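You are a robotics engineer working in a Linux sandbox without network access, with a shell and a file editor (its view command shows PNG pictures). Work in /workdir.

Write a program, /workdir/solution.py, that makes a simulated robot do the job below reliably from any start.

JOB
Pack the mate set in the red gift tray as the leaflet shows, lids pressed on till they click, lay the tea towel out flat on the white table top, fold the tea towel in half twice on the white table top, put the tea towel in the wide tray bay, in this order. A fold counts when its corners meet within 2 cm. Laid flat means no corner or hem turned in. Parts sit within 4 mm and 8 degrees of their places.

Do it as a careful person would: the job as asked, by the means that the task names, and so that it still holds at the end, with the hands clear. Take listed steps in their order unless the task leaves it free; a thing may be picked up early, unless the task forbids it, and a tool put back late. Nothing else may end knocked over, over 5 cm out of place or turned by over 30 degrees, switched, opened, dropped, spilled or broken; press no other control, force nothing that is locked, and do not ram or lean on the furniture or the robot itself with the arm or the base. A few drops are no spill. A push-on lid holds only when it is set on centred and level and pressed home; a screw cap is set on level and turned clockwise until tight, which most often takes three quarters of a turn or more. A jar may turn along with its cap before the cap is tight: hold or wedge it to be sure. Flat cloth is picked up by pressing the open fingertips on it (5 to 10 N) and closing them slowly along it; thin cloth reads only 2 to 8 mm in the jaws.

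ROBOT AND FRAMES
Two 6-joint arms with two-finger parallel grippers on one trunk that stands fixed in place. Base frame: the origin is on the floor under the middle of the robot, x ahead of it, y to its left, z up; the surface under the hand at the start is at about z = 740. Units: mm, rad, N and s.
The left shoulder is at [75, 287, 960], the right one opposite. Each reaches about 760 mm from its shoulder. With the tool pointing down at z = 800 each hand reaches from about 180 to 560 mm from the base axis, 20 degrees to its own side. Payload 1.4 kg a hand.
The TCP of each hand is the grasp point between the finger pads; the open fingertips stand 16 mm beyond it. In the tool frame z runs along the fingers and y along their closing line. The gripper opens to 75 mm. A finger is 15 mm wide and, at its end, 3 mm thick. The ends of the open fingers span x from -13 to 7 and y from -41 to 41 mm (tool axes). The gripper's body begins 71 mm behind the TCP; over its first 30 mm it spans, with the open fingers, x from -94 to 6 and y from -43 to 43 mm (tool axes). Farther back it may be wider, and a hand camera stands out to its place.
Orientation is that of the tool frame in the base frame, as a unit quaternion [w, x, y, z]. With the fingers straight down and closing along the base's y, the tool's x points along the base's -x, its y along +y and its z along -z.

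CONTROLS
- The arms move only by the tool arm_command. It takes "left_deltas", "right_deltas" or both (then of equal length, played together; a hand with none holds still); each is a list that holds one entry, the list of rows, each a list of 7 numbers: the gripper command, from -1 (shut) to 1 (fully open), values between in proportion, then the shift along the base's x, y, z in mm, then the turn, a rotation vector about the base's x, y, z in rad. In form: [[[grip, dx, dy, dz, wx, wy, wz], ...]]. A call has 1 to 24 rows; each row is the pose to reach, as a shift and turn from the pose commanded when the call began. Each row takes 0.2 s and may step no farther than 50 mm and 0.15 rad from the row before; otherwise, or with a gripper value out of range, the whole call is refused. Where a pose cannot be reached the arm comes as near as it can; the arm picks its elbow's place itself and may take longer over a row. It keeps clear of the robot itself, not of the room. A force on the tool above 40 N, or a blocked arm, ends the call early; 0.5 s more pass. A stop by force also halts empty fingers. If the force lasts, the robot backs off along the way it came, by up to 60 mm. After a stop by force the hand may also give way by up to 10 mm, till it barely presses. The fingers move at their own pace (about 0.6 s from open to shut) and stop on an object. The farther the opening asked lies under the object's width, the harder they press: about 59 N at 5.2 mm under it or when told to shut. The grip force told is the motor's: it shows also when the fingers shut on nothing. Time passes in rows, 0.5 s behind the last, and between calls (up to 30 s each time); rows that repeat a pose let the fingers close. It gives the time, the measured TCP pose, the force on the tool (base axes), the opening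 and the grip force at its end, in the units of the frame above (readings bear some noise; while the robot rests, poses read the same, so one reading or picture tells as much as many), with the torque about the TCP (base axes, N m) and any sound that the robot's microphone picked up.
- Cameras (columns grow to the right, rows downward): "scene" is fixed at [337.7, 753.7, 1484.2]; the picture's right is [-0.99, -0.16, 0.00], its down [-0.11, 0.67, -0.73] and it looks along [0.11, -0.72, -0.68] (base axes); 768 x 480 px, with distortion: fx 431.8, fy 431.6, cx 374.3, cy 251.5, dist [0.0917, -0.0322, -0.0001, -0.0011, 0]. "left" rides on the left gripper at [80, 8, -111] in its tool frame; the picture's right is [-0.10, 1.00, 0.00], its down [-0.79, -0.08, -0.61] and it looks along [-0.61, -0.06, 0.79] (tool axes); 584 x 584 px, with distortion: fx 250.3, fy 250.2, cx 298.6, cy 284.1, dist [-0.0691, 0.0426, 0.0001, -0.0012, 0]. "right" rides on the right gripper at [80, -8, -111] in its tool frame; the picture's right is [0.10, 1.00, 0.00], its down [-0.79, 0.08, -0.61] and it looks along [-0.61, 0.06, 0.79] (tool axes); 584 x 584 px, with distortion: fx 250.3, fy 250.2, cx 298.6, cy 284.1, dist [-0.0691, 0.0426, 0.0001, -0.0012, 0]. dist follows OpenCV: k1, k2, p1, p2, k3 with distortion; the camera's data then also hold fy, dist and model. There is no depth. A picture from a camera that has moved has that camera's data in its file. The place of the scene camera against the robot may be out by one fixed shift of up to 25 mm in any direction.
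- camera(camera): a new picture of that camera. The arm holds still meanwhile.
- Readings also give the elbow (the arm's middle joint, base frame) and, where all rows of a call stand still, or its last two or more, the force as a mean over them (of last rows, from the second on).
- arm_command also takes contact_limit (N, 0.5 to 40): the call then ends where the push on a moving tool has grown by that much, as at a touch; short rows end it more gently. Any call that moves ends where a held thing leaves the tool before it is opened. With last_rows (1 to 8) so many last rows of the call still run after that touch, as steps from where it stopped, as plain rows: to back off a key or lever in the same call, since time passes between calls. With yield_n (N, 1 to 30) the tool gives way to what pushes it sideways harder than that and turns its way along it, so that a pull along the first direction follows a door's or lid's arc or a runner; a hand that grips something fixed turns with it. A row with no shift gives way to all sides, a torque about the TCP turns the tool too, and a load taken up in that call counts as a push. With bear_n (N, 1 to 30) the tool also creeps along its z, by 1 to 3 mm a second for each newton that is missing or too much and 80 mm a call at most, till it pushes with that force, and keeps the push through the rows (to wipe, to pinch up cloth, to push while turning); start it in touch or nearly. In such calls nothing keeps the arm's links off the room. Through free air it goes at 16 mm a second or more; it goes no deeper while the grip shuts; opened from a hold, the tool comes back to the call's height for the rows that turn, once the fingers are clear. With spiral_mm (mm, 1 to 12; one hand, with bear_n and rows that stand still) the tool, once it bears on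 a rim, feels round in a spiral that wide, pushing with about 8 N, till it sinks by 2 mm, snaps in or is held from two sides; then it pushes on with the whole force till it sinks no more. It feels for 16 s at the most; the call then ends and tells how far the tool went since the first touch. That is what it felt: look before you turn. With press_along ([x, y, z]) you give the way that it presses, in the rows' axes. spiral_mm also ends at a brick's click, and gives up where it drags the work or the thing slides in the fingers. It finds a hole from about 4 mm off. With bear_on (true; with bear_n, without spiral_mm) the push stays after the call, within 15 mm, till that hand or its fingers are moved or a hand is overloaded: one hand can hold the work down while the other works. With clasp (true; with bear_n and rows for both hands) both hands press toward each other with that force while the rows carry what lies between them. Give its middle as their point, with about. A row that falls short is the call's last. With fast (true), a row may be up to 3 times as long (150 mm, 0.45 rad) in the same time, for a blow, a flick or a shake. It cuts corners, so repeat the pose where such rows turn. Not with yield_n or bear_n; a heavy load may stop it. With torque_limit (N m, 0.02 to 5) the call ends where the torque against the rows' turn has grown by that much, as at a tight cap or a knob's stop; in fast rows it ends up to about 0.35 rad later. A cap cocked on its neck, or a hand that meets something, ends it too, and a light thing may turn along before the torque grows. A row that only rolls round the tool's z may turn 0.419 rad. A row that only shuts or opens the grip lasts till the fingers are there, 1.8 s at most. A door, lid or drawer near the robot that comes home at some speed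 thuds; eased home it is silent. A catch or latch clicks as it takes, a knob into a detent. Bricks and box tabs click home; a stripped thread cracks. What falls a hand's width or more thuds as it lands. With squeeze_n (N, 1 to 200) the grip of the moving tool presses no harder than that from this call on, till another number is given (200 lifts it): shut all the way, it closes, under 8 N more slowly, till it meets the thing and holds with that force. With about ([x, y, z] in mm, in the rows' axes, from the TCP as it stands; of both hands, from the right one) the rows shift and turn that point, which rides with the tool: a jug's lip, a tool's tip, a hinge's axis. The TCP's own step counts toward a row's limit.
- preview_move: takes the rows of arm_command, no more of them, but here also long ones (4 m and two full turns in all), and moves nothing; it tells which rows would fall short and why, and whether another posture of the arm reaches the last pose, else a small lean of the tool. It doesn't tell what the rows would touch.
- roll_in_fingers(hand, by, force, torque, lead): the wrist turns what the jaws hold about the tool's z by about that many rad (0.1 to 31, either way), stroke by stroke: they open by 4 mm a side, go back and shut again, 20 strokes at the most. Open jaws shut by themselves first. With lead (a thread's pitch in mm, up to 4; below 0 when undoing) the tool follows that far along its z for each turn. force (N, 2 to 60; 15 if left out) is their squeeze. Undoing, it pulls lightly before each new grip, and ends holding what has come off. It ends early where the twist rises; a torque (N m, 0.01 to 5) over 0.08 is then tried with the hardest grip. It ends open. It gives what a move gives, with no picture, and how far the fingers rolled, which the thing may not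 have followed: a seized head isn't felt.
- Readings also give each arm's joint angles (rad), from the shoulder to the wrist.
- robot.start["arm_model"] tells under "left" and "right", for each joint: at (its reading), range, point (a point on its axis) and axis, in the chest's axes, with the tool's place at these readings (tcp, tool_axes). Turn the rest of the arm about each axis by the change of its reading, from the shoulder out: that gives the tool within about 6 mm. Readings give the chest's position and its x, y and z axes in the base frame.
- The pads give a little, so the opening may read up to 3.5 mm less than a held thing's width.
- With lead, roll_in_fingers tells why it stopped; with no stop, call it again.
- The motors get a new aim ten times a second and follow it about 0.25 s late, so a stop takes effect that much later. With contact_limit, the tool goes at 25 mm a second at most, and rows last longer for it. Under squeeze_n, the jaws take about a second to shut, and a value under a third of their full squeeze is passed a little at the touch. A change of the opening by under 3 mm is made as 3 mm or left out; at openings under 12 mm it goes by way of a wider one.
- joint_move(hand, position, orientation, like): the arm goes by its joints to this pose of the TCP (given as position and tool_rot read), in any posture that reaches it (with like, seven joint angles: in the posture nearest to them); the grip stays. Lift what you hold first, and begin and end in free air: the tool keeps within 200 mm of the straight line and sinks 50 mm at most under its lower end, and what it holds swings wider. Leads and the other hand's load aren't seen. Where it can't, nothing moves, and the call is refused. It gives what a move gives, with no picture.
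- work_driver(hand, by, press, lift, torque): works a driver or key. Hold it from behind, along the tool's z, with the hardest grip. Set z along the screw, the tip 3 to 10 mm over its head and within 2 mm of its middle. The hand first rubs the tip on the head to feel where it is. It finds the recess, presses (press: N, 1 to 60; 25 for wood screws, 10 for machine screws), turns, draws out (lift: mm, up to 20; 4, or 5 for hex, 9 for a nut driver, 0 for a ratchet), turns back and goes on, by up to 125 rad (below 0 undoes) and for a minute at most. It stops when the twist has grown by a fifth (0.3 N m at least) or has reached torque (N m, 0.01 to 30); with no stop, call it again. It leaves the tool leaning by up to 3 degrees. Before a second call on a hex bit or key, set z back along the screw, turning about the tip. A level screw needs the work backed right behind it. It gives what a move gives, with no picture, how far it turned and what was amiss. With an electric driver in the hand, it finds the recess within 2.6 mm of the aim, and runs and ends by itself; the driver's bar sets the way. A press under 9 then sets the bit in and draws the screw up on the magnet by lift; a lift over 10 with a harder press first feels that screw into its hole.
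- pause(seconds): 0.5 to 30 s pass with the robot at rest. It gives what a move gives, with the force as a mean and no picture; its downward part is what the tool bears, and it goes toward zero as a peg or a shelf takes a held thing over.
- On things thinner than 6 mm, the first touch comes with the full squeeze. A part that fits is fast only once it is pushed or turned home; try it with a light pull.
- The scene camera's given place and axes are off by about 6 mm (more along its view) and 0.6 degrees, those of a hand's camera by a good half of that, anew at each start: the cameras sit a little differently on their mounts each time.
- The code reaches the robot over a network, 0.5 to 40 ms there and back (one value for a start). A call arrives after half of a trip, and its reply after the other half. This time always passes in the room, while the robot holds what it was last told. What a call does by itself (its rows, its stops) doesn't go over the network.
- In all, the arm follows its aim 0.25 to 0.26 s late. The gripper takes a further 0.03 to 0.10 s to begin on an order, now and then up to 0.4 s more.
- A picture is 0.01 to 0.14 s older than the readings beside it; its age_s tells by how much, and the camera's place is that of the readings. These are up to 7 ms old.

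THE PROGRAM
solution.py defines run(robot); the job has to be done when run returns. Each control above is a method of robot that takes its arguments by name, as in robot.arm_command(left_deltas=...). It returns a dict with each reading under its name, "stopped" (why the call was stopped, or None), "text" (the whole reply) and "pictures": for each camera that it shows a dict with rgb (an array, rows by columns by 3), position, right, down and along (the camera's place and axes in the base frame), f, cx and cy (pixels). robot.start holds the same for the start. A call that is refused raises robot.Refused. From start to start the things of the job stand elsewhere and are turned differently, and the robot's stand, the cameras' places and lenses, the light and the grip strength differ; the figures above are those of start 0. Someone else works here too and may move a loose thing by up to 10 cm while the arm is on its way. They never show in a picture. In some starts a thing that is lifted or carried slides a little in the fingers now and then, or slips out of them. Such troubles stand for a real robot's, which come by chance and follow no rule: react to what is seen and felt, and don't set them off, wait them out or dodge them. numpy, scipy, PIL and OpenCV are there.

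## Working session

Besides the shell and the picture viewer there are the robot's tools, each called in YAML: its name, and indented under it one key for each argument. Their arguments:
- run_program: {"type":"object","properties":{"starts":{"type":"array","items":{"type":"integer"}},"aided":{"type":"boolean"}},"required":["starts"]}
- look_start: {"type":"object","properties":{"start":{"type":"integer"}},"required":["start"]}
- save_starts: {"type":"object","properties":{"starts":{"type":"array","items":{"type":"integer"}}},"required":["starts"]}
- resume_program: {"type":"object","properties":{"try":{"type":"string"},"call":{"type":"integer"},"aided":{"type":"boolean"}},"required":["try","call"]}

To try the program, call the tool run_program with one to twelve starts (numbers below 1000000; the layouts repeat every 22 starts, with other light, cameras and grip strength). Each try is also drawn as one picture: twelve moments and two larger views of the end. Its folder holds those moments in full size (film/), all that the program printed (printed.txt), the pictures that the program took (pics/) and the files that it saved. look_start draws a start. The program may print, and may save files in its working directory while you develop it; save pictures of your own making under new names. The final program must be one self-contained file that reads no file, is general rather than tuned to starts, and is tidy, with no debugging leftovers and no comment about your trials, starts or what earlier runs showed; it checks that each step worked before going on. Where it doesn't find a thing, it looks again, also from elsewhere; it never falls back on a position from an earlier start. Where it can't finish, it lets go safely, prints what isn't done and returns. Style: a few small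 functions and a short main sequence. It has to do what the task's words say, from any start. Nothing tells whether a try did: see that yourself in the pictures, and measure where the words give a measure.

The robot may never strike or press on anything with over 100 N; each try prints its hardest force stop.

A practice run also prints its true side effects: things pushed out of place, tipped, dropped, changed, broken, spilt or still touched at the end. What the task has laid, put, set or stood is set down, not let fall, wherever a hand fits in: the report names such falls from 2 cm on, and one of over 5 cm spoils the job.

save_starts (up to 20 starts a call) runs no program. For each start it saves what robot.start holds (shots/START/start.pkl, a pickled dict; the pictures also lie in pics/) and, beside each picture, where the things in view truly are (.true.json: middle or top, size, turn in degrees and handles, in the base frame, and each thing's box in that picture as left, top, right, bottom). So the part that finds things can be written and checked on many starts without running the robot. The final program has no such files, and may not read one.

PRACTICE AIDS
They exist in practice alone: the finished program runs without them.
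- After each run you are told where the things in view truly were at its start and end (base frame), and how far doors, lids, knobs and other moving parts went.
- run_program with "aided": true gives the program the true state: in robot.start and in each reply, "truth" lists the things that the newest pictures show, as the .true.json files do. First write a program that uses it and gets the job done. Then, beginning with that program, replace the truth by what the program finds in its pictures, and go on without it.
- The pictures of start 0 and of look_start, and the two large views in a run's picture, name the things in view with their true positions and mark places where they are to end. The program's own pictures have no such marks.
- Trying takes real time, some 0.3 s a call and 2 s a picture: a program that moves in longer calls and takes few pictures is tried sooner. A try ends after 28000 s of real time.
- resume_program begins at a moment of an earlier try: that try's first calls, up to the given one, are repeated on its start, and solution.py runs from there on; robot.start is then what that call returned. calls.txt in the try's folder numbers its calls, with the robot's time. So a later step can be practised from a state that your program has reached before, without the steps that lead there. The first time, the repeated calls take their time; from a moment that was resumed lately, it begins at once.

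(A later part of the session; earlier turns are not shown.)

```bash
cd /workdir; cat src/vision.py src/tray.py
```

```text
# ---------------------------------------------------------------- pictures

FINGER_INSIDE = np.array([[-6.0, 0, 15.7], [-31, 0, -19.3]])
FINGER_OUTSIDE = np.array([[6.0, 3.4, 11.9], [6, 7.4, -10.6], [6, 17.8, -35.2]])


def finger_edges(side, opening):
    """The inner and the outer edge of a finger as the camera sees them, in the tool's frame."""
    return [(edge + [0, opening / 2, 0]) * [1, side, 1] for edge in (FINGER_INSIDE, FINGER_OUTSIDE)]


class View:
    """A picture of a hand's camera. The table is about 1 in `rgb`; r, g and b are the logarithms."""

    def __init__(self, arm):
        reply = arm.robot.camera(camera=arm.name)
        picture = reply["pictures"][arm.name]
        point, frame = joined(camera_pose(picture), undone(arm.mount))
        arm.q = inverse(point - arm.foot, frame)
        keep(reply, arm.name, arm)  #D
        self.arm, self.q, self.eye, self.hand = arm, arm.q, arm.eye(), arm.pose()
        self.lens = np.array([[picture["f"], 0, picture["cx"]], [0, picture["fy"], picture["cy"]], [0, 0, 1]])
        self.distortion = np.array(picture["dist"], float)
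        self.rgb = cv2.GaussianBlur(np.array(picture["rgb"], np.float32), (0, 0), 0.8) / np.float32(arm.white)
        self.r, self.g, self.b = np.moveaxis(np.log(self.rgb + 0.02), 2, 0)
        self.free = self.beside_hand()

    def beside_hand(self):
        """Mask of the pixels that the hand does not cover."""
        covered = np.zeros(self.r.shape, np.uint8)
        for side in (1, -1):
            inside, outside = finger_edges(side, self.arm.opening)
            root = [outside[-1] + (outside[-1] - outside[-2]) * 1.2, inside[-1] + [0, 0, -20]]
            shape = self.project(placed(self.hand, np.vstack([inside[::-1], outside, root])))
            cv2.fillPoly(covered, [np.int32(shape)], 1)
        covered = cv2.dilate(covered, np.ones((7, 7)))
        covered[366:, 90:500] = covered[430:] = 1
        return np.pad(1 - covered[3:-3, 3:-3], 3)

    def project(self, points):
        local = placed(undone(self.eye), points)
        flat = local[..., :2] / np.maximum(local[..., 2:], 1.0)
        square = np.minimum((flat ** 2).sum(-1, keepdims=True), 4)
        k1, k2, p1, p2, _ = self.distortion
        bent = flat * (1 + k1 * square + k2 * square ** 2 + 2 * (flat @ [[p2], [p1]])) + square * [p2, p1]
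        return bent * self.lens.diagonal()[:2] + self.lens[:2, 2]

    def ground(self, pixels, z=TABLE):
        """The points at height z that these pixels show."""
        flat = cv2.undistortPoints(np.array(pixels, float).reshape(-1, 1, 2), self.lens, self.distortion)[:, 0]
        rays = np.c_[flat, np.ones(len(flat))] @ self.eye[1].T
        return self.eye[0] + rays * (z - self.eye[0][2]) / np.minimum(rays[:, 2:], -0.05)

    def tint(self, weights):
        return weights[0] * self.r + weights[1] * self.g + weights[2] * self.b

    def hide(self, points):
        """Leaves out the part of the picture that the hull of these points covers."""
        ahead = points[placed(undone(self.eye), points)[:, 2] > 15]
        if len(ahead):
            cv2.fillConvexPoly(self.free, cv2.convexHull(np.int32(self.project(ahead))), 0)

    def shows(self, points):
        return sample(self.free, self.project(points), 0) > 0


def sample(layer, pixels, order=1):
    return map_coordinates(layer, [pixels[..., 1], pixels[..., 0]], order=order)


def ramp(value, low, high):
    return np.clip((value - low) / (high - low), 0, 1)


def line(start, end, count):
    return np.linspace(start, end, count, dtype=float)


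def circle(centre, radius, start=0, end=350, count=36):
    angles = np.radians(np.linspace(start, end, count))
    return centre + radius * np.c_[np.cos(angles), np.sin(angles), 0 * angles]


def find_edge(view, points, layer, reach):
    """Looks across a curve for the step at which the layer rises toward the curve's left."""
    pixels = view.project(points)
    normals = unit(np.gradient(pixels, axis=0)[:, ::-1] * [1, -1])
    offsets = np.arange(-reach - 1.5, reach + 1.51, 0.5)
    across = pixels[:, None] + normals[:, None] * offsets[:, None]
    values, free = sample(layer, across), sample(view.free, across, 0)
    colours = np.dstack([sample(view.rgb[..., channel], across) for channel in range(3)])
    rise = (values[:, 4:] - values[:, :-4]) * free[:, 4:] * free[:, :-4]
    change = length(colours[:, 4:] - colours[:, :-4])
    near = np.abs(np.arange(rise.shape[1]) - rise.argmax(1)[:, None]) <= 2
    best, each = (change * near)[:, 1:-1].argmax(1) + 1, np.arange(len(points))
    before, peak, after = (change[each, best + k] for k in (-1, 0, 1))
    offset = offsets[best + 2] + np.clip((after - before) / (4 * (2 * peak - before - after) + 1e-9), -0.25, 0.25)
    good = (rise[each, best] > 0.1) & (free[each, best - 1] * free[each, best + 5] > 0) & view.shows(points)
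    return pixels + normals * offset[:, None], normals * good[:, None]


def fit(views, outline, guess, spread, reaches=(8, 4, 2)):
    """Moves a thing's pose until its outline lies on the edges in the pictures.

    `outline(view, eye)` gives curves in the thing's own frame, each with the layer to look in.
    `spread` tells how far the pose may be from the guess: three shifts in mm and three turns in degrees.
    Returns the pose and the share of the outline that was found."""
    def pose_for(x):
        return joined(guess, ((x * spread)[:3], turn(np.radians(x * spread)[3:])))

    def misses(x):
        pose = pose_for(x)
        return np.concatenate([((view.project(placed(pose, points)) - pixels) * normals).sum(1)
                               for view, points, pixels, normals in found] + [2 * x])

    x = np.zeros(6)
    for reach in reaches:
        pose, found = pose_for(x), []
        for view in views:
            curves = outline(view, placed(undone(pose), view.eye[0]))
            edges = [(points, *find_edge(view, placed(pose, points), layer, reach)) for points, layer in curves]
            found.append((view, *map(np.vstack, zip(*edges))))
        x = least_squares(misses, x, loss="soft_l1", f_scale=max(0.4, reach / 8), max_nfev=12).x
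    hit = np.concatenate([normals.any(1) for *_, normals in found]) & (np.abs(misses(x)[:-6]) < 1.2)
    shown = sum(view.shows(placed(pose, points)).sum() for view, points, *_ in found)
    FITS.append((found, hit))  #D
    return pose_for(x), hit.sum() / max(shown, min(len(hit) * 0.6, 100))


def largest_patch(mask):
    count, labels, stats, _ = cv2.connectedComponentsWithStats(np.uint8(mask), connectivity=4)
    return labels == 1 + stats[1:, 4].argmax() if count > 1 else labels > 0


def pixels_of(mask):
    return np.argwhere(mask)[:, ::-1]


# ---------------------------------------------------------------- the tray, and the arms' errors

TRAY_HALF = np.array([150.0, 212.5, 0.0])
TRAY_CORNERS = TRAY_HALF * [[1, 1, 0], [-1, 1, 0], [-1, -1, 0], [1, -1, 0]]
TRAY_FLOOR, TRAY_RIM, RING_TOP, CLIP_TOP = 5.0, 30.5, 26.2, 32.8
RINGS = {"green": (95, -82), "pink": (95, -166), "orange": (5, -82), "cup": (5, -166)}
RING_SIZE = 33.2, 28.2
CLIPS = [(-90, -90.2), (-90, -165.2)]
TRAY_LOOKS = {"right": [(-70, 0, 250, 0, 0), (-30, 20, 230, -85, 0), (-50, 10, 230, -30, 10), (-20, -40, 220, 35, 12),
                        (-10, -20, 260, 5, 15)],
              "left": [(-30, 250, 220, -75, 22), (-50, 200, 210, -50, 20), (30, 210, 190, -100, 22), (0, 160, 220, -75, 20),
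                       (20, 280, 240, -85, 30)]}
BAY = np.array([0.0, 89.0, TRAY_FLOOR])


def tray_red(view):
    return (view.r - view.g > 0.55) & (view.g - view.b < 0.22) & (view.g - view.b > -0.4) & (view.free > 0)


def tray_sides(eye, layer):
    """The tray's silhouette: the foot of the sides that face the eye, the rim of the others."""
    curves = []
    for start, end in zip(TRAY_CORNERS, np.roll(TRAY_CORNERS, -1, 0)):
        middle = (start + end) / 2
        height = 1 if (eye - middle) @ middle > 0 else TRAY_RIM
        curves.append((line(start, end, 42)[1:-1] + height * UP, layer))
    return curves


def tray_outline(view, eye):
    bright, red = view.rgb[..., 1] * 1.5, view.r - view.g
    curves = tray_sides(eye, red)
    for ring in RINGS.values():
        front, top = heading(eye[:2] - ring), at(ring, RING_TOP)
        curves += [(circle(top, RING_SIZE[0]), bright), (circle(top, RING_SIZE[1])[::-1], bright),
                   (circle(at(ring, TRAY_FLOOR), RING_SIZE[0], front - 60, front + 60, 10), -red)]
    for clip in CLIPS:
        for side in (1, -1):
            for start, end in (([15.8, -1.5], [15.8, 1.5]), ([12, 4.2], [9, 4.2]), ([9, -4.2], [12, -4.2])):
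                curves.append((at(clip, CLIP_TOP) + side * line(at(start, 0), at(end, 0), 2), bright))
    return curves


def find_tray(view, near, least=0.65):
    """The tray's pose from a picture that shows most of it within a hand's length of this point, or None."""
    steps = np.arange(-400, 401, 5.0)
    spots = np.stack(np.meshgrid(steps, steps, [0], indexing="ij"), -1)[:, :, 0]
    red = sample((tray_red(view) - 0.4) * view.free, view.project(at(near, TABLE + 25) + spots)).astype(np.float32)
    best = []
    for yaw in np.radians(np.arange(-24, 25, 4)):
        beyond = (np.abs(spots[26:-26, 26:-26] @ about(2, yaw)) - TRAY_HALF)[..., :2].max(-1)
        score = cv2.matchTemplate(red, np.float32(np.where(beyond < 0, 1, -1.0 * (beyond < 35))), cv2.TM_CCORR)
        best.append((score.max(), yaw, steps[54 + np.array(np.unravel_index(score.argmax(), score.shape))]))
    _, yaw, shift = max(best, key=lambda entry: entry[0])
    spread, smooth = [30, 30, 20, 5, 5, 5], cv2.blur(np.float32(tray_red(view)), (5, 5))
    guess = at(near[:2] + shift, TABLE), about(2, yaw)
    guess, _ = fit([view], lambda _, eye: tray_sides(eye, smooth), guess, spread, (24, 12))
    pose, share = fit([view], tray_outline, guess, spread, (10, 6, 3, 2))
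    return pose if share > least else None


def finger_outline(view, _):
    dark, curves = -2 * view.rgb[..., 0], []
    for side in (1, -1):
        inside, outside = finger_edges(side, view.arm.opening)
        for points in (line(*inside[::-1], 12), line(*outside[:2], 10)[1:-1], line(*outside[1:], 8)[1:]):
            curves.append((points[::-side], dark))
    return curves


def calibrate_camera(arm, views):
    """Finds the camera's place from where it sees the fingers, and its white from the table."""
    shifts, whites = [], []
    for view in views:
        free, view.free = view.free, np.ones_like(view.free)
        pose, share = fit([view], finger_outline, view.hand, [4, 4, 4, 0.5, 0.5, 0.5], (10, 4, 2))
        view.free = free
        shifts += [placed(undone(view.hand), pose[0])] * int(1 + 10 * share ** 4)
        pale = view.rgb[(view.rgb.max(2) < 1.22 * view.rgb.min(2)) & (free > 0) & (view.rgb.max(2) < 1.3)]
        whites.append(pale[pale[:, 1] > np.percentile(pale[:, 1], 50)])
    arm.lens_shift = arm.lens_shift - np.median(shifts, 0)
    arm.white = arm.white * np.median(np.vstack(whites), 0)


def calibrate_arm(arm, sightings, tray):
    """Finds the arm's errors, and the tray's pose unless given, from (joint angles, tray as the camera saw it)."""
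    spread = np.r_[np.radians([1, 1, 1, 3, 3, 3]), 10, 10, 10, np.radians([0.4] * 3)]

    def tray_for(x):
        return tray or (at(x[12:14] * 300, TABLE), about(2, x[14] / 10))

    def misses(x):
        return np.array([(placed(joined(arm.eye(q, x[:12] * spread), seen), TRAY_CORNERS)
                          - placed(tray_for(x), TRAY_CORNERS)).ravel() for q, seen in sightings])

    x, scatter = np.zeros(15), np.full((len(sightings), 1), 10.0)
    for _ in range(4):
        x = least_squares(lambda x: np.r_[(misses(x) / scatter).ravel(), x], x).x
        scatter = 2.5 + (misses(x) ** 2).mean(1, keepdims=True) / 2.5
    arm.errors = x[:12] * spread
    return tray_for(x), np.abs(misses(x)).max(1)


def look_from(arm, point, yaw, tilt):
    move(arm, point, arm.leaned(point, facing(yaw, tilt)), step=45, within=30)
    return View(arm)


def calibrate(arm, tray=None):
    """Looks at the tray from several sides and learns the arm's errors from it. Returns the tray's pose."""
    centre = tray[0] if tray else np.array([330.0, -340.0, TABLE])
    views, sightings = [], []
    for *offset, yaw, tilt in TRAY_LOOKS[arm.name] * 2:
        views.append(look_from(arm, centre + offset, yaw, tilt))
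        seen = find_tray(views[-1], centre)
        say('tray', seen and seen[0], FITS[-1][1].sum() if FITS else '')  #D
        if seen:
            sightings.append((views[-1].q, joined(undone(views[-1].eye), seen)))
            centre = calibrate_arm(arm, sightings, tray)[0][0]
        if len(sightings) == 4:
            calibrate_camera(arm, views)
            found, misses = calibrate_arm(arm, sightings, tray)
            say('cal', found[0], np.degrees(arm.errors[:6]), arm.errors[6:9], arm.lens_shift, misses)  #D
            return found
    raise Trouble(f"the {arm.name} camera does not find the tray")
```

```bash
cd /workdir; cat src/parts.py src/pack.py; cat src/x4.py
```

```text
# ---------------------------------------------------------------- the mate set

BOARD_TOP = TABLE + 6
RADIUS = 27.5
HEIGHTS = {"tin": 85.0, "cup": 79.0, "lid": 16.0}
LABEL_EDGES = np.array([2.4, 11.3, 16.7, 74.6])
CUP_PROFILE = np.array([[1.0, 6, 14, 24, 36, 50, 62, 72], [22.3, 24.3, 26.2, 26.5, 26.7, 26.5, 24.1, 24.4]])
CUP_RIM = np.array([73.9, 23.8, 78.9, 20.2])
TINTS = {"green": (-1, 1, 0), "pink": (0, -2, 2), "orange": (0.5, 0.5, -1), "cup": (-1.2, 0.8, -1)}


def paint(view, colour):
    """How much each pixel looks like this colour of the set, from 0 to 1."""
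    red, yellow = view.r - view.g, view.g - view.b
    if colour == "green":
        return ramp(-red, 0.0, 0.45) * ramp(yellow, 0, 0.2)
    if colour == "pink":
        return ramp(-yellow - 0.25 * red, -0.01, 0.13) * ramp(red, 0.1, 0.3)
    if colour == "cup":
        return ramp(-view.g, 0.95, 1.25) * ramp(yellow, 0.05, 0.3) * ramp(red, 0.1, 0.3) * ramp(-view.r, 0.5, 0.8)
    return ramp(red, 0.28, 0.48) * ramp(yellow, 0.05, 0.3) * np.maximum(ramp(view.r, -0.9, -0.5), ramp(yellow, 0.8, 1.1))


def flanks(heights, radii, eye):
    """Where the silhouette of a turned shape touches it: the angle from the eye's side, and both curves."""
    off = np.arccos(np.clip((radii - np.gradient(radii, heights) * (heights - eye[2])) / length(eye[:2]), -1, 1))
    angles = np.arctan2(eye[1], eye[0]) + np.array([off, -off])
    right, left = np.dstack([radii * np.cos(angles), radii * np.sin(angles), [heights] * 2])
    return np.degrees(off), [right, left[::-1]]


def part_outline(kind, colour):
    def outline(view, eye):
        layer, front = view.tint(TINTS[colour]), heading(eye)

        def arc(height, radius, half, middle=front):
            return circle(height * UP, radius, middle - half, middle + half, 16)

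        if kind == "tin":
            off, curves = flanks(np.linspace(20, 70, 14), np.full(14, RADIUS), eye)
            curves += [arc(height, RADIUS, 0.85 * off[0])[::(-1) ** k] for k, height in enumerate(LABEL_EDGES)]
        elif kind == "lid":
            off = np.degrees(np.arccos(min(1, RADIUS / length(eye[:2]))))
            curves = [arc(-1.2, 27.7, off), *(arc(15.6, 27.2, 90 - off / 2, front + side * (90 + off / 2)) for side in (1, -1))]
            layer = view.tint((2, -2, 0)) if colour == "orange" else layer
            return [(points, layer) for points in curves] + [(arc(15.6, 27.2, 0.8 * off), view.g)]
        else:
            heights = np.linspace(1, 70, 24)
            radii = CubicSpline(*CUP_PROFILE)(heights)
            off, curves = flanks(heights, radii, eye)
            curves += [arc(heights[0], radii[0], off[0]), arc(*CUP_RIM[:2], 55)[::-1]]
            return [(points, layer) for points in curves] + [(circle(CUP_RIM[2] * UP, CUP_RIM[3]), -view.g)]
        return [(points, layer) for points in curves]

    return outline


def spot(view, kind, colour, near, reach):
    """The pose of an upright part that stands within reach of a point, or None."""
    steps = np.arange(-reach, reach + 1, 4.0)
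    spots = at(near, BOARD_TOP) + np.stack(np.meshgrid(steps, steps, [0]), -1).reshape(-1, 3)
    front = unit((view.eye[0] - spots) * [1, 1, 0])
    axes = np.stack([front, np.cross(UP, front), 0 * front + UP], 1)
    if kind == "lid":
        inside = np.vstack([circle(16 * UP, 20, 0, 315, 8), circle(6 * UP, 26, -40, 40, 3), [[0, 0, 16]]])
        outside = np.vstack([circle(16 * UP, 38, 90, 270, 7), circle(0 * UP, 38, -60, 60, 5)])
    else:
        inside = np.vstack([circle(height * UP, 24, -55, 55, 3) for height in (9, 25, 58, 68)])
        outside = [[0, y, z] for y in (-38, 38) for z in (20, 40, 60)] + [[42, -15, 0], [42, 15, 0], [-40, 0, 90]]
    layer = (paint(view, colour) - 0.3) * view.free
    score = [sample(layer, view.project(spots[:, None] + np.array(points) @ axes)).mean(1) for points in (inside, outside)]
    score, peaks = score[0] - score[1], []
    while len(peaks) < 3 and score.max() > 0.3:
        apart = length(spots - spots[score.argmax()])
        peaks.append(spots[(score > score.max() - 0.08) & (apart < 25)].mean(0))
        score[apart < 40] = 0
    middle, pose, share = HEIGHTS[kind] / 2 * UP, None, 0
    for lean in [np.zeros(3), *circle(0, 0.18, 0, 300, 6)]:
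        for peak in peaks:
            if share < 0.8:
                guess = peak + middle - turn(lean) @ middle, turn(lean)
                found = settle(view, kind, colour, guess, [10, 10, 1.5, 4, 4, 0])
                if found[1] > share and found[0][1][2, 2] > 0.95 and abs(found[0][0][2] - BOARD_TOP) < 12:
                    pose, share = found
    SCORE[:] = len(peaks), share  #D
    return pose if share > 0.5 else None


def settle(view, kind, colour, guess, spread):
    """The best fit of a part near a guess of its pose, and the share of its outline that was found."""
    scale = 1000 / length(guess[0] - view.eye[0])
    return max((fit([view], part_outline(kind, colour), guess, spread, [*np.round(scale * np.array(first)), 3, 2])
                for first in ([1], [2, 1], [3.5, 2, 1])), key=lambda found: found[1])


def grounds(view):
    """How much each pixel looks like the board, and like the tray rather than its red gleam on steel."""
    red = cv2.morphologyEx(view.r - view.g, cv2.MORPH_OPEN, np.ones((5, 5)))
    return ramp(view.g - view.b, 0.05, 0.45), ramp(red, 0.25, 1.1)


def straw_outline(view, eye):
    """The straw lies along its x, with the bulb at the positive end."""
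    across, layer = unit(np.cross(eye, [1, 0, 0])) * np.sign(eye[2]), -np.maximum(*grounds(view))
    angles = np.radians(np.linspace(-125, 125, 22))[:, None]
    bulb = [66.5, 0, 0] + 11 * np.cos(angles) * [1, 0, 0] + 6.7 * np.sin(angles) * across
    return [(line([-74, 0, 0], [52, 0, 0], 24)[::side] - side * 3.6 * across, layer) for side in (1, -1)] + [(bulb, layer)]


def spot_straw(view, near, reach):
    """The pose of the straw if it lies within reach of a point and at about that height, or None."""
    steps = np.arange(-reach - 100, reach + 101, 2.0)
    spots = np.stack(np.meshgrid(steps, steps, [0], indexing="ij"), -1)[:, :, 0]
    layers = [np.float32(sample((0.4 - layer) * view.free, view.project(near + spots))) for layer in grounds(view)]
    inner, best = spots[reach // 2:-(reach // 2), reach // 2:-(reach // 2)], []
    for yaw in np.radians(np.arange(0, 360, 3)):
        x, y = np.moveaxis((inner @ about(2, yaw))[..., :2], 2, 0)
        beyond = np.minimum(np.hypot(np.maximum(np.abs(x) - 74, 0), y) - 3.5, np.hypot(np.maximum(np.abs(x - 66) - 4, 0), y) - 7)
        inside, *sides = (np.float32(mask / mask.sum()) for mask in (beyond < 0, *((np.abs(beyond - 5) < 3) & (side * y > 0) for side in (1, -1))))
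        for layer in layers:
            score = np.minimum(*(cv2.matchTemplate(layer, inside - side, cv2.TM_CCORR) for side in sides))
            best.append((score.max(), yaw, steps[50 + np.array(np.unravel_index(score.argmax(), score.shape))]))
    best.sort(key=lambda entry: -entry[0])
    fits = [(*fit([view], straw_outline, (near + at(shift, 0), about(2, yaw + flip * np.pi)), [6, 6, 0.3, 0, 0.3, 4]), flip)
            for _, yaw, shift in best[:2] for flip in (0, 1)]
    pose, share, _ = max(fits, key=lambda found: found[1] - 0.1 * found[2])
    SCORE[:] = round(float(best[0][0]), 2), round(float(share), 2)  #D
    return pose if share > (0.3 if reach < 100 else 0.5) and best[0][0] > 0.25 else None


# ---------------------------------------------------------------- packing the set

PARTS = [(kind, colour) for kind in ("tin", "lid") for colour in ("green", "pink", "orange")] + [("cup", "cup")]
PAD = np.array([-3.0, 0.0, 10.0])
GRIP_HEIGHTS = {"tin": 56, "cup": 47, "lid": 11}
SEAT_HEIGHTS = {"tin": TRAY_FLOOR, "cup": TRAY_FLOOR, "lid": TRAY_FLOOR + 78}
STRAW_SEAT = np.array([-90.0, -122.6, 29.0]), about(2, np.pi / 2)
STRAW_GRIP = np.array([-3.0, 0, 8]), np.diag([1.0, -1, -1])
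SURVEY_LOOKS = [(130, 90, 230, -10, 32), (130, -100, 230, 10, 32), (90, 0, 290, 0, 25), (150, 190, 230, -20, 35),
                (150, -200, 230, 20, 35), (-40, -20, 280, 0, 8)]


class Bench:
    """What is known about the tray and the parts of the set."""

    def __init__(self, arm, tray):
        self.arm, self.tray, self.poses, self.packed = arm, tray, {}, []

    def tops(self, *left_out):
        return np.reshape([placed(pose, HEIGHTS[key[0]] * UP) for key, pose in self.poses.items() if key not in left_out], (-1, 3))

    def seat(self, key, tray=None):
        return joined(tray or self.tray, (at(RINGS[key[1]], SEAT_HEIGHTS[key[0]]), np.eye(3)))

    def look_for(self, view, keys):
        """Notes where these parts are now, as far as the picture shows them. Returns those that it shows."""
        seen = {key: spot(view, *key, *((self.poses[key][0], 130) if key in self.poses else (self.tray[0] + [200, 0, 0], 380)))
                for key in keys}
        say('look_for', {k: p and p[0] for k, p in seen.items()})  #D
        seen = {key: pose for key, pose in seen.items() if pose}
        self.poses.update(seen)
        return list(seen)

    def survey(self, keys):
        """Looks from one place after another until these parts are found."""
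        for key in keys:
            self.poses.pop(key, None)
        for *offset, yaw, tilt in SURVEY_LOOKS:
            if missing := [key for key in keys if key not in self.poses]:
                self.look_for(look_from(self.arm, placed(self.tray, offset), yaw, tilt), missing)

    def tray_in(self, view):
        """The tray's pose as this picture shows it; looks from higher up if the tray has been moved."""
        for key, pose in self.poses.items():
            view.hide(placed(pose, np.vstack([circle(z * UP, RADIUS + 2.5) for z in (20 * (key in self.packed), HEIGHTS[key[0]] + 2)])))
        pose, share = max((fit([view], tray_outline, self.tray, [8, 8, 3, 1, 1, 2], reaches) for reaches in ((10, 5, 3, 2), (24, 12, 6, 3, 2))),
                          key=lambda found: found[1])
        say('tray_in', pose[0], np.degrees(turn_vector(pose[1])), round(share, 2))  #D
        if share < 0.4:
            return None
        self.place_tray(pose)
        return pose

    def place_tray(self, pose):
        self.tray = at(pose[0], TABLE), about(2, np.radians(heading(pose[1][:, 0])))
        self.poses.update({key: self.seat(key) for key in self.packed})

    def find_tray_again(self):
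        rise(self.arm, 930)
        for *offset, yaw, tilt in TRAY_LOOKS[self.arm.name]:
            if pose := find_tray(look_from(self.arm, self.tray[0] + offset + 40 * UP, yaw, tilt), self.tray[0], 0.45):
                return self.place_tray(pose)
        raise Trouble("the tray is not to be seen")


def clearance(pose, tops):
    """How far the hand and its camera's view stay from the table, the robot and parts with these tops."""
    centres = placed(pose, HAND_BALLS[:, :3])
    offsets = centres[:, None] - tops
    apart = np.hypot(np.maximum(length(offsets[..., :2]) - RADIUS, 0), np.maximum(offsets[..., 2], 0))
    return min(off_base(pose), (np.c_[apart, centres[:, 2] - TABLE + 8].min(1) - HAND_BALLS[:, 3]).min())


def handiest(arm, poses, tops):
    """Of these poses of the hand, the least awkward one that is in reach and clear of the other parts."""
    def cost(pose):
        joints = np.degrees(arm.joints(*pose))
        lean = np.degrees(np.arccos(-pose[1][2, 2]))
        return lean + 0.15 * abs(joints[5]) + 0.2 * abs(joints[4]) + 4 * max(0, 12 - clearance(pose, tops))

    poses = [(p, f) for p, f in poses if arm.reaches(p, f, 0.07) and arm.reaches(p + 50 * UP, f)]
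    if not poses:
        raise Trouble(f"it is out of the {arm.name} hand's reach")
    return min(poses, key=cost)


def rise(arm, height):
    if arm.point[2] < height - 5:
        move(arm, at(arm.point, height), within=20)


def cross_to(arm, goal, tops, hanging):
    """Takes the hand, and what hangs that far below it, over the parts that stand in its way."""
    way = line(arm.point, goal[0], 20)
    in_way = length(way[:, None, :2] - tops[:, :2]).min(0) < 90
    height = max(max([TABLE + 36, *tops[in_way, 2]]) + 14 + hanging, goal[0][2])
    return travel({arm: [(at(arm.point, max(height, arm.point[2])), arm.frame), (at(goal[0], height), goal[1]), goal]})


def grip_on(point, frame):
    return point - frame @ PAD, frame


def come_over(bench, key):
    """Brings the open hand over a part, following it if it is moved. Returns the frame for the grip, or None."""
    arm, kind = bench.arm, key[0]
    for _ in range(5):
        before = bench.poses[key]
        point = placed(before, GRIP_HEIGHTS[kind] * UP)
        frames = [facing(arm.bearing(point) + yaw, tilt) for yaw in range(-60, 61, 10) for tilt in range(0, 56, 3)]
        hand, frame = handiest(arm, [grip_on(point, frame) for frame in frames], bench.tops(key))
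        hover = at(hand, before[0][2] + HEIGHTS[kind] + 45) + 20 * unit(at(frame[:, 0], 0))
        cross_to(arm, (hover, frame), bench.tops(), 20)
        TAG[0] = 'hover ' + ' '.join(key)  #D
        if key not in bench.look_for(View(arm), [other for other in bench.poses if other == key or other[0] != "lid" and other not in bench.packed]):
            return None
        if length(bench.poses[key][0] - before[0]) < 15:
            return frame
    return None


def take(bench, key):
    """Grips a part. Returns its pose in the hand, or None."""
    arm, kind = bench.arm, key[0]
    arm.gap = 72
    if (frame := come_over(bench, key)) is None:
        return None
    for above in (HEIGHTS[kind] - GRIP_HEIGHTS[kind] + 16, 0):
        before = bench.poses[key]
        move(arm, *grip_on(placed(before, GRIP_HEIGHTS[kind] * UP) + above * UP, frame), step=15, within=4)
        TAG[0] = 'at ' + ' '.join(key)  #D
        if bench.look_for(View(arm), [key]) and length(bench.poses[key][0] - before[0]) > 15:
            return None
    move(arm, *grip_on(placed(bench.poses[key], GRIP_HEIGHTS[kind] * UP), frame), within=4)
    fingers({arm: 0}, rows=4)
    if not holds(arm):
        return None
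    held = joined(undone(arm.pose()), bench.poses[key])
    held = held[0] - [0, placed(held, GRIP_HEIGHTS[kind] * UP)[1], 0], held[1]
    TAG[0] = 'shut ' + ' '.join(key)  #D
    return in_hand(View(arm), key, held, 0.55)


def holds(arm):
    return 44 < arm.opening < 60


def in_hand(view, key, held, least):
    """The pose of a held part in the hand: as the picture shows it if it does, else as it was."""
    pose, share = settle(view, *key, joined(view.hand, held), [3, 3, 2, 2, 2, 0] if key[0] == "tin" else [2, 2, 1, 1, 1, 0])
    seen = joined(undone(view.hand), pose)
    say('in_hand', seen[0], seen[0] - held[0], np.degrees(turn_vector(seen[1] @ held[1].T)), round(share, 2))  #D
    return seen if share > least else held


def way_in(kind, seat, forward_way):
    """Poses and pushes that lead a part into its seat. A tin goes in tipped, its leading edge first."""
    if kind == "lid":
        return [((placed(seat, z * UP), seat[1]), push) for z, push in
                ((14, 0), (11, 0), (8, 0), (6, 1), (4, 3), (2, 6), (1, 10), (1, 15), (1, 20), (0, 24), (0, 28), (0, 28), (0, 28))]
    if kind == "cup":
        return [((placed(seat, z * UP), seat[1]), push) for z, push in zip(np.linspace(28, -1, 12), np.linspace(0, 3, 12))]
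    steps = [(-4.5, 27, 10, 0), (-4.5, 18, 10, 0), (2, 15.5, 10, 1), (2, 12, 0, 2), (0, -1, 0, 3), (0, -1, 0, 3)]
    way = []
    for ahead, height, tip, push in [steps[0], *np.vstack([line(*pair, 5)[1:] for pair in zip(steps, steps[1:])])][:-2]:
        tipped = turn(np.cross(UP, forward_way) * np.radians(tip))
        way.append(((placed(seat, height * UP) + (RADIUS + ahead) * forward_way - tipped @ forward_way * RADIUS, tipped @ seat[1]), push))
    return way


def put_in(bench, key, held):
    """Carries a held part to its seat and puts it in. Tells whether it went home."""
    arm, kind = bench.arm, key[0]
    tops, seat = bench.tops(key, ("tin", key[1])), bench.seat(key)
    spun = [joined((seat[0], about(2, np.radians(spin))), undone(held)) for spin in range(0, 360, 8)]
    spin = seat[1].T @ handiest(arm, spun, tops)[1] @ held[1]

    def rows_for(tray):
        seat = joined(bench.seat(key, tray), (np.zeros(3), spin))
        way = way_in(kind, seat, -unit(at(joined(seat, undone(held))[1][:, 0], 0)))
        return [joined(pose, undone(held)) for pose, _ in way], [push for _, push in way]

    for attempt in range(5):
        point, frame = rows_for(bench.tray)[0][0]
        if length((point - arm.point)[:2]) > 25:
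            cross_to(arm, (point + 14 * UP, frame), bench.tops(key), arm.point[2] - joined(arm.pose(), held)[0][2] + 4)
        else:
            move(arm, at(arm.point, point[2] + 8), step=15)
        for look in range(5):
            if not holds(arm):
                return False
            TAG[0] = 'over ' + ' '.join(key)  #D
            view = View(arm)
            held = in_hand(view, key, held, 0.6 if kind == "tin" else 0.8)
            bench.poses[key] = joined(view.hand, held)
            if not (tray := bench.tray_in(view)):
                bench.find_tray_again()
                break
            rows, pushes = rows_for(tray)
            miss = placed(rows[0], held[0]) - bench.poses[key][0]
            say('miss', miss, true_miss(key))  #D
            if look == 4 or length(miss[:2]) < 2 and abs(miss[2]) < 6:
                reply = play({arm: rows}, pushes=pushes)
                short = joined(arm.pose(), held)[0][2] - bench.seat(key, tray)[0][2]
                say('short', short)  #D
                ease(arm)
                if "snap" in reply["text"] if kind == "lid" else short < 5 and holds(arm):
                    return True
                break
            move(arm, *rows[0], step=10, within=20)
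    return False


def let_go(arm, gap):
    fingers({arm: gap})
    move(arm, arm.point + 55 * UP, step=20, within=20)


def pack_part(bench, key):
    arm = bench.arm
    for _ in range(5):
        if key not in bench.poses:
            bench.survey([key])
        if key in bench.poses and (held := take(bench, key)) and put_in(bench, key, held):
            TAG[0] = 'in ' + ' '.join(key); View(arm); say('true', true_miss(key))  #D
            let_go(arm, 68)
            TAG[0] = 'done ' + ' '.join(key); View(arm); say('DONE', key, true_miss(key))  #D
            bench.packed.append(key)
            bench.poses[key] = bench.seat(key)
            return
        if holds(arm) and arm.gap < 40:
            raise Trouble(f"the {key[1]} {key[0]} does not go home")
        let_go(arm, 72)
        bench.poses.pop(key, None)
    raise Trouble(f"the {key[1]} {key[0]} could not be picked up")


def rolled(bench, straw, held):
    """The handiest pose of the hand that holds the straw so; the straw may roll about its own axis."""
    poses = [joined((straw[0], straw[1] @ about(0, np.radians(roll))), undone(held)) for roll in range(-40, 41, 2)]
    return handiest(bench.arm, poses, bench.tops())


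def find_straw(bench):
    for *offset, yaw, tilt in SURVEY_LOOKS[1:] + SURVEY_LOOKS[:1]:
        view = look_from(bench.arm, placed(bench.tray, offset), yaw, tilt)
        for height in (30, 9):
            if straw := spot_straw(view, placed(bench.tray, [130, -40, height]), 300):
                return straw
    raise Trouble("the straw is not to be seen")


def take_straw(bench, straw):
    """Grips the straw. Returns its pose in the hand, or None."""
    arm = bench.arm
    arm.gap = 36
    for above in (55, 22):
        point, frame = rolled(bench, straw, STRAW_GRIP)
        cross_to(arm, (point + above * UP, frame), bench.tops(), 20)
        TAG[0] = 'hover straw'  #D
        before, straw = straw, spot_straw(View(arm), straw[0], 60)
        say('straw', straw and straw[0], SCORE)  #D
        if not straw or above < 30 and length(straw[0] - before[0]) > 15:
            return None
    move(arm, *rolled(bench, straw, STRAW_GRIP), step=10, within=3)
    fingers({arm: 0}, rows=4)
    held = joined(undone(arm.pose()), straw)
    return (held[0] * [1, 0, 1], STRAW_GRIP[1]) if arm.opening > 3 else None


def lay_straw(bench, held):
    """Lays the held straw in the clips."""
    arm = bench.arm
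    point, frame = rolled(bench, joined(bench.tray, STRAW_SEAT), held)
    cross_to(arm, (point + 22 * UP, frame), bench.tops(), 25)
    for look in range(5):
        if arm.opening < 3:
            return
        TAG[0] = 'over straw'  #D
        view = View(arm)
        straw, share = fit([view], straw_outline, joined(view.hand, held), [4, 0.5, 1.5, 0, 2, 0.5], (10, 4, 2))
        held = joined(undone(view.hand), straw) if share > 0.3 else held
        view.hide(placed(straw, np.vstack([circle([x, 0, 0], 8) for x in (-75, 72)])))
        if not (tray := bench.tray_in(view)):
            bench.find_tray_again()
            return lay_straw(bench, held)
        point, frame = rolled(bench, joined(tray, STRAW_SEAT), held)
        say('miss', point - arm.point, held[0], share, true_miss('straw'))  #D
        if look and length((point - arm.point)[:2]) < 1.5:
            break
        move(arm, point + 11 * UP, frame, step=10, within=20)
    play({arm: [(point + z * UP, frame) for z in (8, 5, 2, 0, -2, -2)]}, pushes=0)
    ease(arm)


def pack_straw(bench):
    arm, straw = bench.arm, None
    for _ in range(5):
        if held := take_straw(bench, straw or find_straw(bench)):
            lay_straw(bench, held)
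        let_go(arm, 30)
        TAG[0] = 'done straw'  #D
        view = View(arm)
        straw = spot_straw(view, placed(bench.tray, STRAW_SEAT[0]), 40)
        seat = joined(bench.tray_in(view) or bench.tray, STRAW_SEAT)
        say('DONE straw', straw and placed(undone(seat), straw[0]), SCORE, true_miss('straw'))  #D
        if straw and length((straw[0] - seat[0])[:2]) < 2.6 and straw[1][:, 0] @ seat[1][:, 0] > 0.997:
            return
    raise Trouble("the straw does not lie in its clips")


def pack_set(bench):
    bench.survey(PARTS)
    for key in PARTS:
        pack_part(bench, key)
    pack_straw(bench)


def main(robot):
    L, R = Arm(robot, 'left'), Arm(robot, 'right')
    TAG[0] = 'cal'
    bench = Bench(R, calibrate(R))
    move(L, [330, 250, 1020], facing(0, 10))
    TAG[0] = 'survey'
    pack_set(bench)
    TAG[0] = 'end'
    look_from(R, bench.tray[0] + [-50, -60, 240], 0, 0)
    TAG[0] = 'leaflet'
    look_from(R, np.array([500, -100, 960.]), 15, 65)
    look_from(R, np.array([540, -60, 930.]), 15, 60)
```

```bash
cd /workdir; for f in top zk zz heap show state; do echo "--- $f"; cat dev/$f.py; done; cat dev/lg.sh; ls runs | tail -30; ls runs/024_start5
```

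```text
--- top
"""top.py cols run[:first-last] ... : each overview rectified to one top view (x up, y left), with the following pinches"""
from c1 import *
import re
S=load('core','vision','tray','towel')
def rect(vs,sc=2.2,y0=520,y1=-200,x0=660,x1=130):
    xs,ys=np.arange(x0,x1,-sc),np.arange(y0,y1,-sc);g=np.stack([*np.meshgrid(xs,ys,indexing='ij'),np.full((len(xs),len(ys)),743.)],-1)
    out=np.full(g.shape,90,np.uint8);best=np.full(g.shape[:2],1e9)
    for v in vs:
        uv=v.project(g).astype(np.float32);ok=cv2.remap(v.free,uv[...,0],uv[...,1],cv2.INTER_NEAREST)>0;d=np.where(ok,S.length(g-v.eye[0]),2e9)
        im=cv2.remap(v.raw[...,::-1].copy(),uv[...,0],uv[...,1],cv2.INTER_LINEAR);out[d<best]=im[d<best];best=np.minimum(best,d)
    return out,lambda p:(int((y0-p[1])/sc),int((x0-p[0])/sc))
if __name__=='__main__':
  ims=[];labs=[]
  for a in sys.argv[2:]:
    run,_,sel=a.partition(':');L=data(run);T=open(f'/workdir/runs/{run}/log.txt').read().split('\n');lo,hi=map(int,sel.split('-')) if sel else(0,999);i=0
    while i<len(L):
        if 'overview' not in L[i]['tag'] or not lo<=i<=hi:i+=1;continue
        j=i
        while j<len(L) and j<i+4 and L[j]['tag']==L[i]['tag']:j+=1
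        im,px=rect([replay(S,e) for e in L[i:j]]);t=th(L[j-1],'tea towel')
        for c in(t['own_corners'] if t else[]):cv2.circle(im,px(c+L[i]['d']),2,(0,0,255),-1)
        k=next(k for k,l in enumerate(T) if l.startswith(f'PIC {j-1} '))
        for l in T[k+1:]:
            if 'overview' in l and l.startswith('PIC'):break
            if m:=re.match(r'take_end (\w+) (\w+) \[(.*)\] (\S+) (\S+) (\S+)',l):
                p=np.array(m[3].split(),float);u=S.toward(float(m[5])+90)*float(m[6])/2;cv2.line(im,px(p-u),px(p+u),(255,0,0) if m[1]=='left' else(200,0,200),2)
            if l.startswith('corners'):
                for c in re.findall(r'array\(\[(.*?)\]',l):cv2.circle(im,px(np.array(c.split(','),float)),5,(0,140,255),1)
        ims.append(im);labs.append(f"{run[9:]}:{i} {t and t['lies_open']}");i=j
  mont(ims,'../v/a.png',int(sys.argv[1]),None,labs)
--- zk
"""zk.py cols run:corner ... : nearest look at a true corner after each lay, rectified (x up)"""
from top import *
ims=[];labs=[];C={}
for a in sys.argv[2:]:
    run,k=a.split(':');L=C.setdefault(run,data(run));groups=[]
    for i,e in enumerate(L[8:],8):
        if e['cam']=='scene':continue
        if 'overview' in e['tag'] and 'overview' not in L[i-1]['tag']:groups.append([])
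        groups[-1].append(i)
    for g in groups[1:]:
        t0=np.array(th(L[g[3]],'tea towel')['own_corners']);best=None
        for i in g:
            if not th(L[i],'tea towel'):continue
            t=np.array(th(L[i],'tea towel')['own_corners'])
            if S.length(t[int(k)]-t0[int(k)])>4:continue
            v=replay(S,L[i]);p=t[int(k)]+L[i]['d']*[1,1,0]
            if v.shows(S.circle(p,25,count=6)).all() and (best is None or S.length(p-v.eye[0])<best[0]):best=S.length(p-v.eye[0]),v,p,i
        if best is None or 'fold2' in L[g[0]]['tag']:continue
        _,v,p,i=best;c=p+S.unit(t0.mean(0)-p)*15;im,px=rect([v],.5,c[1]+60,c[1]-60,c[0]+60,c[0]-60);im=cv2.normalize(im,None,0,255,cv2.NORM_MINMAX)
        cv2.circle(im,px(v.ground(v.project(p),743)[0]),2,(0,0,255),-1);ims.append(im);labs.append(f"{run[9:]}:{i} z{p[2]:.0f}")
mont(ims,'../v/a.png',int(sys.argv[1]),None,labs)
--- zz
"""zz.py cols size run:pic:corner ... : raw zoom round a true corner"""
from top import *
ims=[];labs=[];C={};w=int(sys.argv[2])
for a in sys.argv[3:]:
    run,i,k=a.split(':')
    if run not in C:C[run]=data(run)
    e=C[run][int(i)];v=replay(S,e);p=np.array(th(e,'tea towel')['own_corners'])[int(k)]+e['d']*[1,1,0]
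    im,px=rect([v],w/120,p[1]+w,p[1]-w,p[0]+w,p[0]-w);im=cv2.normalize(im,None,0,255,cv2.NORM_MINMAX);cv2.circle(im,px(v.ground(v.project(p),743)[0]),2,(0,0,255),-1)
    ims.append(im);labs.append(f"{run[9:]}:{i} z{p[2]:.0f}")
mont(ims,'../v/a.png',int(sys.argv[1]),None,labs)
--- heap
"""heap.py cols run:pic ... : zoom on the heap, turned so that base x is up, with true corners"""
from top import *
ims=[];labs=[]
for a in sys.argv[2:]:
    run,i=a.split(':');L=data(run);e=L[int(i)];v=replay(S,e);t=np.array(th(e,'tea towel')['own_corners'])+e['d'];c=t.mean(0)
    im,px=rect([v],0.85,c[1]+150,c[1]-130,c[0]+190,c[0]-200)
    for k,p in enumerate(t):
        q=px(v.ground(v.project(p),743)[0]);cv2.circle(im,q,3,(0,0,255),-1);cv2.putText(im,f'{k} z{p[2]-740:.0f}',(q[0]+5,q[1]),0,.4,(0,0,255))
    ims.append(im);labs.append(f"{run[9:]}:{i} {v.eye[0][:2].round()}")
mont(ims,'../v/a.png',int(sys.argv[1]),None,labs)
--- show
import sys,pickle,cv2,glob
from mont import mont
def pics(run):
    L=pickle.load(open(glob.glob(f'/workdir/runs/{run}')[0]+'/log.pkl','rb'))
    for e in L:e['pic']['rgb']=cv2.imdecode(e['pic']['rgb'],1)
    return L
if __name__=='__main__':
    cols,w=int(sys.argv[1]),int(sys.argv[2]);ims=[];labs=[]
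    for a in sys.argv[3:]:
        run,_,sel=a.partition(':');L=pics(run)
        if sel in('scene','left','right'):I=[i for i,e in enumerate(L) if e['cam']==sel]
        elif sel.startswith('@'):I=[i for i,e in enumerate(L) if e['tag'].startswith(sel[1:])]
        elif '-' in sel[1:] and ',' not in sel:a,b=sel.split('-');I=range(int(a),min(int(b)+1,len(L)))
        elif sel:I=[int(s)%len(L) for s in sel.split(',')]
        else:I=range(len(L))
        for i in I:
            im=L[i]['pic']['rgb'][...,::-1]
            if L[i]['cam']!='scene':im=im[:400]
            ims.append(im);labs.append(f"{run.split('start')[-1]}:{i} {L[i]['cam'][0]} {L[i]['tag']}")
    mont(ims,'/workdir/v/a.png',cols,w,labs)
--- state
"""state.py run -> src/state.py: the calibration of that run, for resumed experiments"""
from c1 import *
run=sys.argv[1];L=log(run);out="\n\nSAVED = {\n"
for n in('left','right'):
    a=[e['arm'] for e in L if e['cam']==n][-1]
    out+=f" '{n}': "+repr({k:(np.round(a[k],6).tolist() if k!='mount' else [np.round(x,7).tolist() for x in a[k]]) for k in('errors','lens_shift','white','mount')})+",\n"
t=next(th(e,'red gift tray') for e in L if th(e,'red gift tray'))
out+=f" 'tray': {frame(run).tolist()}, 'true_tray': {list(map(float,t['centre']))}}}\n"
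out+='''class Desk: pass
def restore(robot):
    b = Desk()
    for n, side in (('left', 1), ('right', -1)):
        a = Arm.__new__(Arm); a.robot, a.name, a.side, a.foot = robot, n, side, np.array([60.0, 300.0 * side, 960.0])
        a.lag = a.lead = a.strain = np.zeros(6)
        for k, v in SAVED[n].items(): setattr(a, k, np.array(v) if k != 'mount' else tuple(map(np.array, v)))
        a.read(robot.start); a.gap = a.opening if a.opening > 9 else 0; setattr(b, n, a)
    b.tray = np.array(SAVED['tray']), np.eye(3); b.right_edge = b.tray[0][1] + 262
    return b
'''
open('/workdir/src/state.py','w').write(out)
#!/bin/bash
# lg.sh run pattern : compact log view
for d in /workdir/runs/$1_start*; do echo "== ${d##*/}"; grep -E "$2" $d/log.txt | sed -E 's/array\(//g; s/\)//g; s/ +/ /g; s/\[ /[/g; s/PIC ([0-9]+) scene/#\1/; s/\], \[/|/g; s/, /,/g; s/take_end/te/; s/right/R/; s/left/L/; s/np.float64\(//g; s/ 74[0-9]\.[0-9]? ?\]/]/g' | tr '\n' ';' | sed 's/;#/\n#/g; s/;corners/\n  corners/g'; echo; done
018_start7
018_start8
019_start2
020_start0
020_start1
020_start10
020_start11
020_start12
020_start2
020_start3
020_start4
020_start5
020_start6
020_start7
020_start8
021_start0
022_start0
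023_start0
024_start0
024_start1
024_start10
024_start11
024_start12
024_start2
024_start3
024_start4
024_start5
024_start6
024_start7
024_start8
calls.txt
film
film.png
log.pkl
log.txt
pics
printed.txt
solution.py
```

```bash
cd /workdir/dev; cat c1.py; python3 top.py 5 024_start0 024_start1 024_start4:0-40 024_start5:0-50
```

```text
from off import *
import re,os
S=load('core','vision','tray')
np.set_printoptions(precision=2)
def frame(run):
    t=open(glob.glob(f'/workdir/runs/{run}')[0]+'/log.txt').read();m=re.search(r'^cal \[([^\]]*)\]',t,re.M)
    if not m:return frame(max(r for r in map(os.path.basename,glob.glob('/workdir/runs/*_'+run.split('_')[1])) if r<run))
    return np.array(m.group(1).split(),float)
N={'green yerba tin':('tin','green'),'pink sugar tin':('tin','pink'),'orange coffee tin':('tin','orange'),'wooden mate cup':('cup','cup'),'green tin lid':('lid','green'),'pink tin lid':('lid','pink'),'orange tin lid':('lid','orange')}
def data(run):
    L=log(run);est=frame(run);t0=next(th(e,'red gift tray') for e in L if th(e,'red gift tray'))['centre']
    for e in L:e['d']=est-S.at(t0,740)
    return L
if __name__=='__main__':
  C={};im=np.full((600,900,3),255,np.uint8)
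  for s in(0,3,7,12):
    for e in data(f'008_start{s}')[8:]:
        if not e['tag'].startswith(('survey','hover','near','up','done')):continue
        v=replay(S,e)
        for t in e['truth']:
            if t['name'] in N and t['tilt']<12:
                c=t['centre']+e['d'];u=S.unit(S.at(v.eye[0]-c,0));k=N[t['name']]
                P=c+np.array([u*27+[0,0,z] for z in(-15,15,20)]) if k[0]!='lid' else S.circle(c+[0,0,8],12,count=6)
                if v.shows(P).all():
                    uv=v.project(P);C.setdefault(k,[]).append([np.median(S.sample(l,uv)) for l in(v.r-v.g,v.g-v.b,v.r)])
            if t['name']=='mate set board':
                P=np.array([t['centre']+e['d']+[-72,y,-12] for y in(-190,-30,60,130)])
                if v.shows(P).all():C.setdefault(('board',),[]).append([np.median(S.sample(l,v.project(P))) for l in(v.r-v.g,v.g-v.b,v.r)])
        sub=(v.free>0)&(np.random.rand(584,584)<.004)
        for a,b,c in zip((v.r-v.g)[sub],(v.g-v.b)[sub],v.raw[sub]):cv2.circle(im,(int(450+a*250),int(430-b*200)),1,tuple(int(x) for x in c[::-1]),-1)
  for k,c in C.items():print(k,len(c),np.percentile(c,[8,50,92],axis=0).T.round(2).tolist())
  for a in np.arange(-1.5,2.1,.5):cv2.line(im,(int(450+a*250),0),(int(450+a*250),600),(200,200,200));cv2.line(im,(0,int(430-a*200)),(900,int(430-a*200)),(200,200,200))
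  cv2.imwrite('../v/a.png',im)
```

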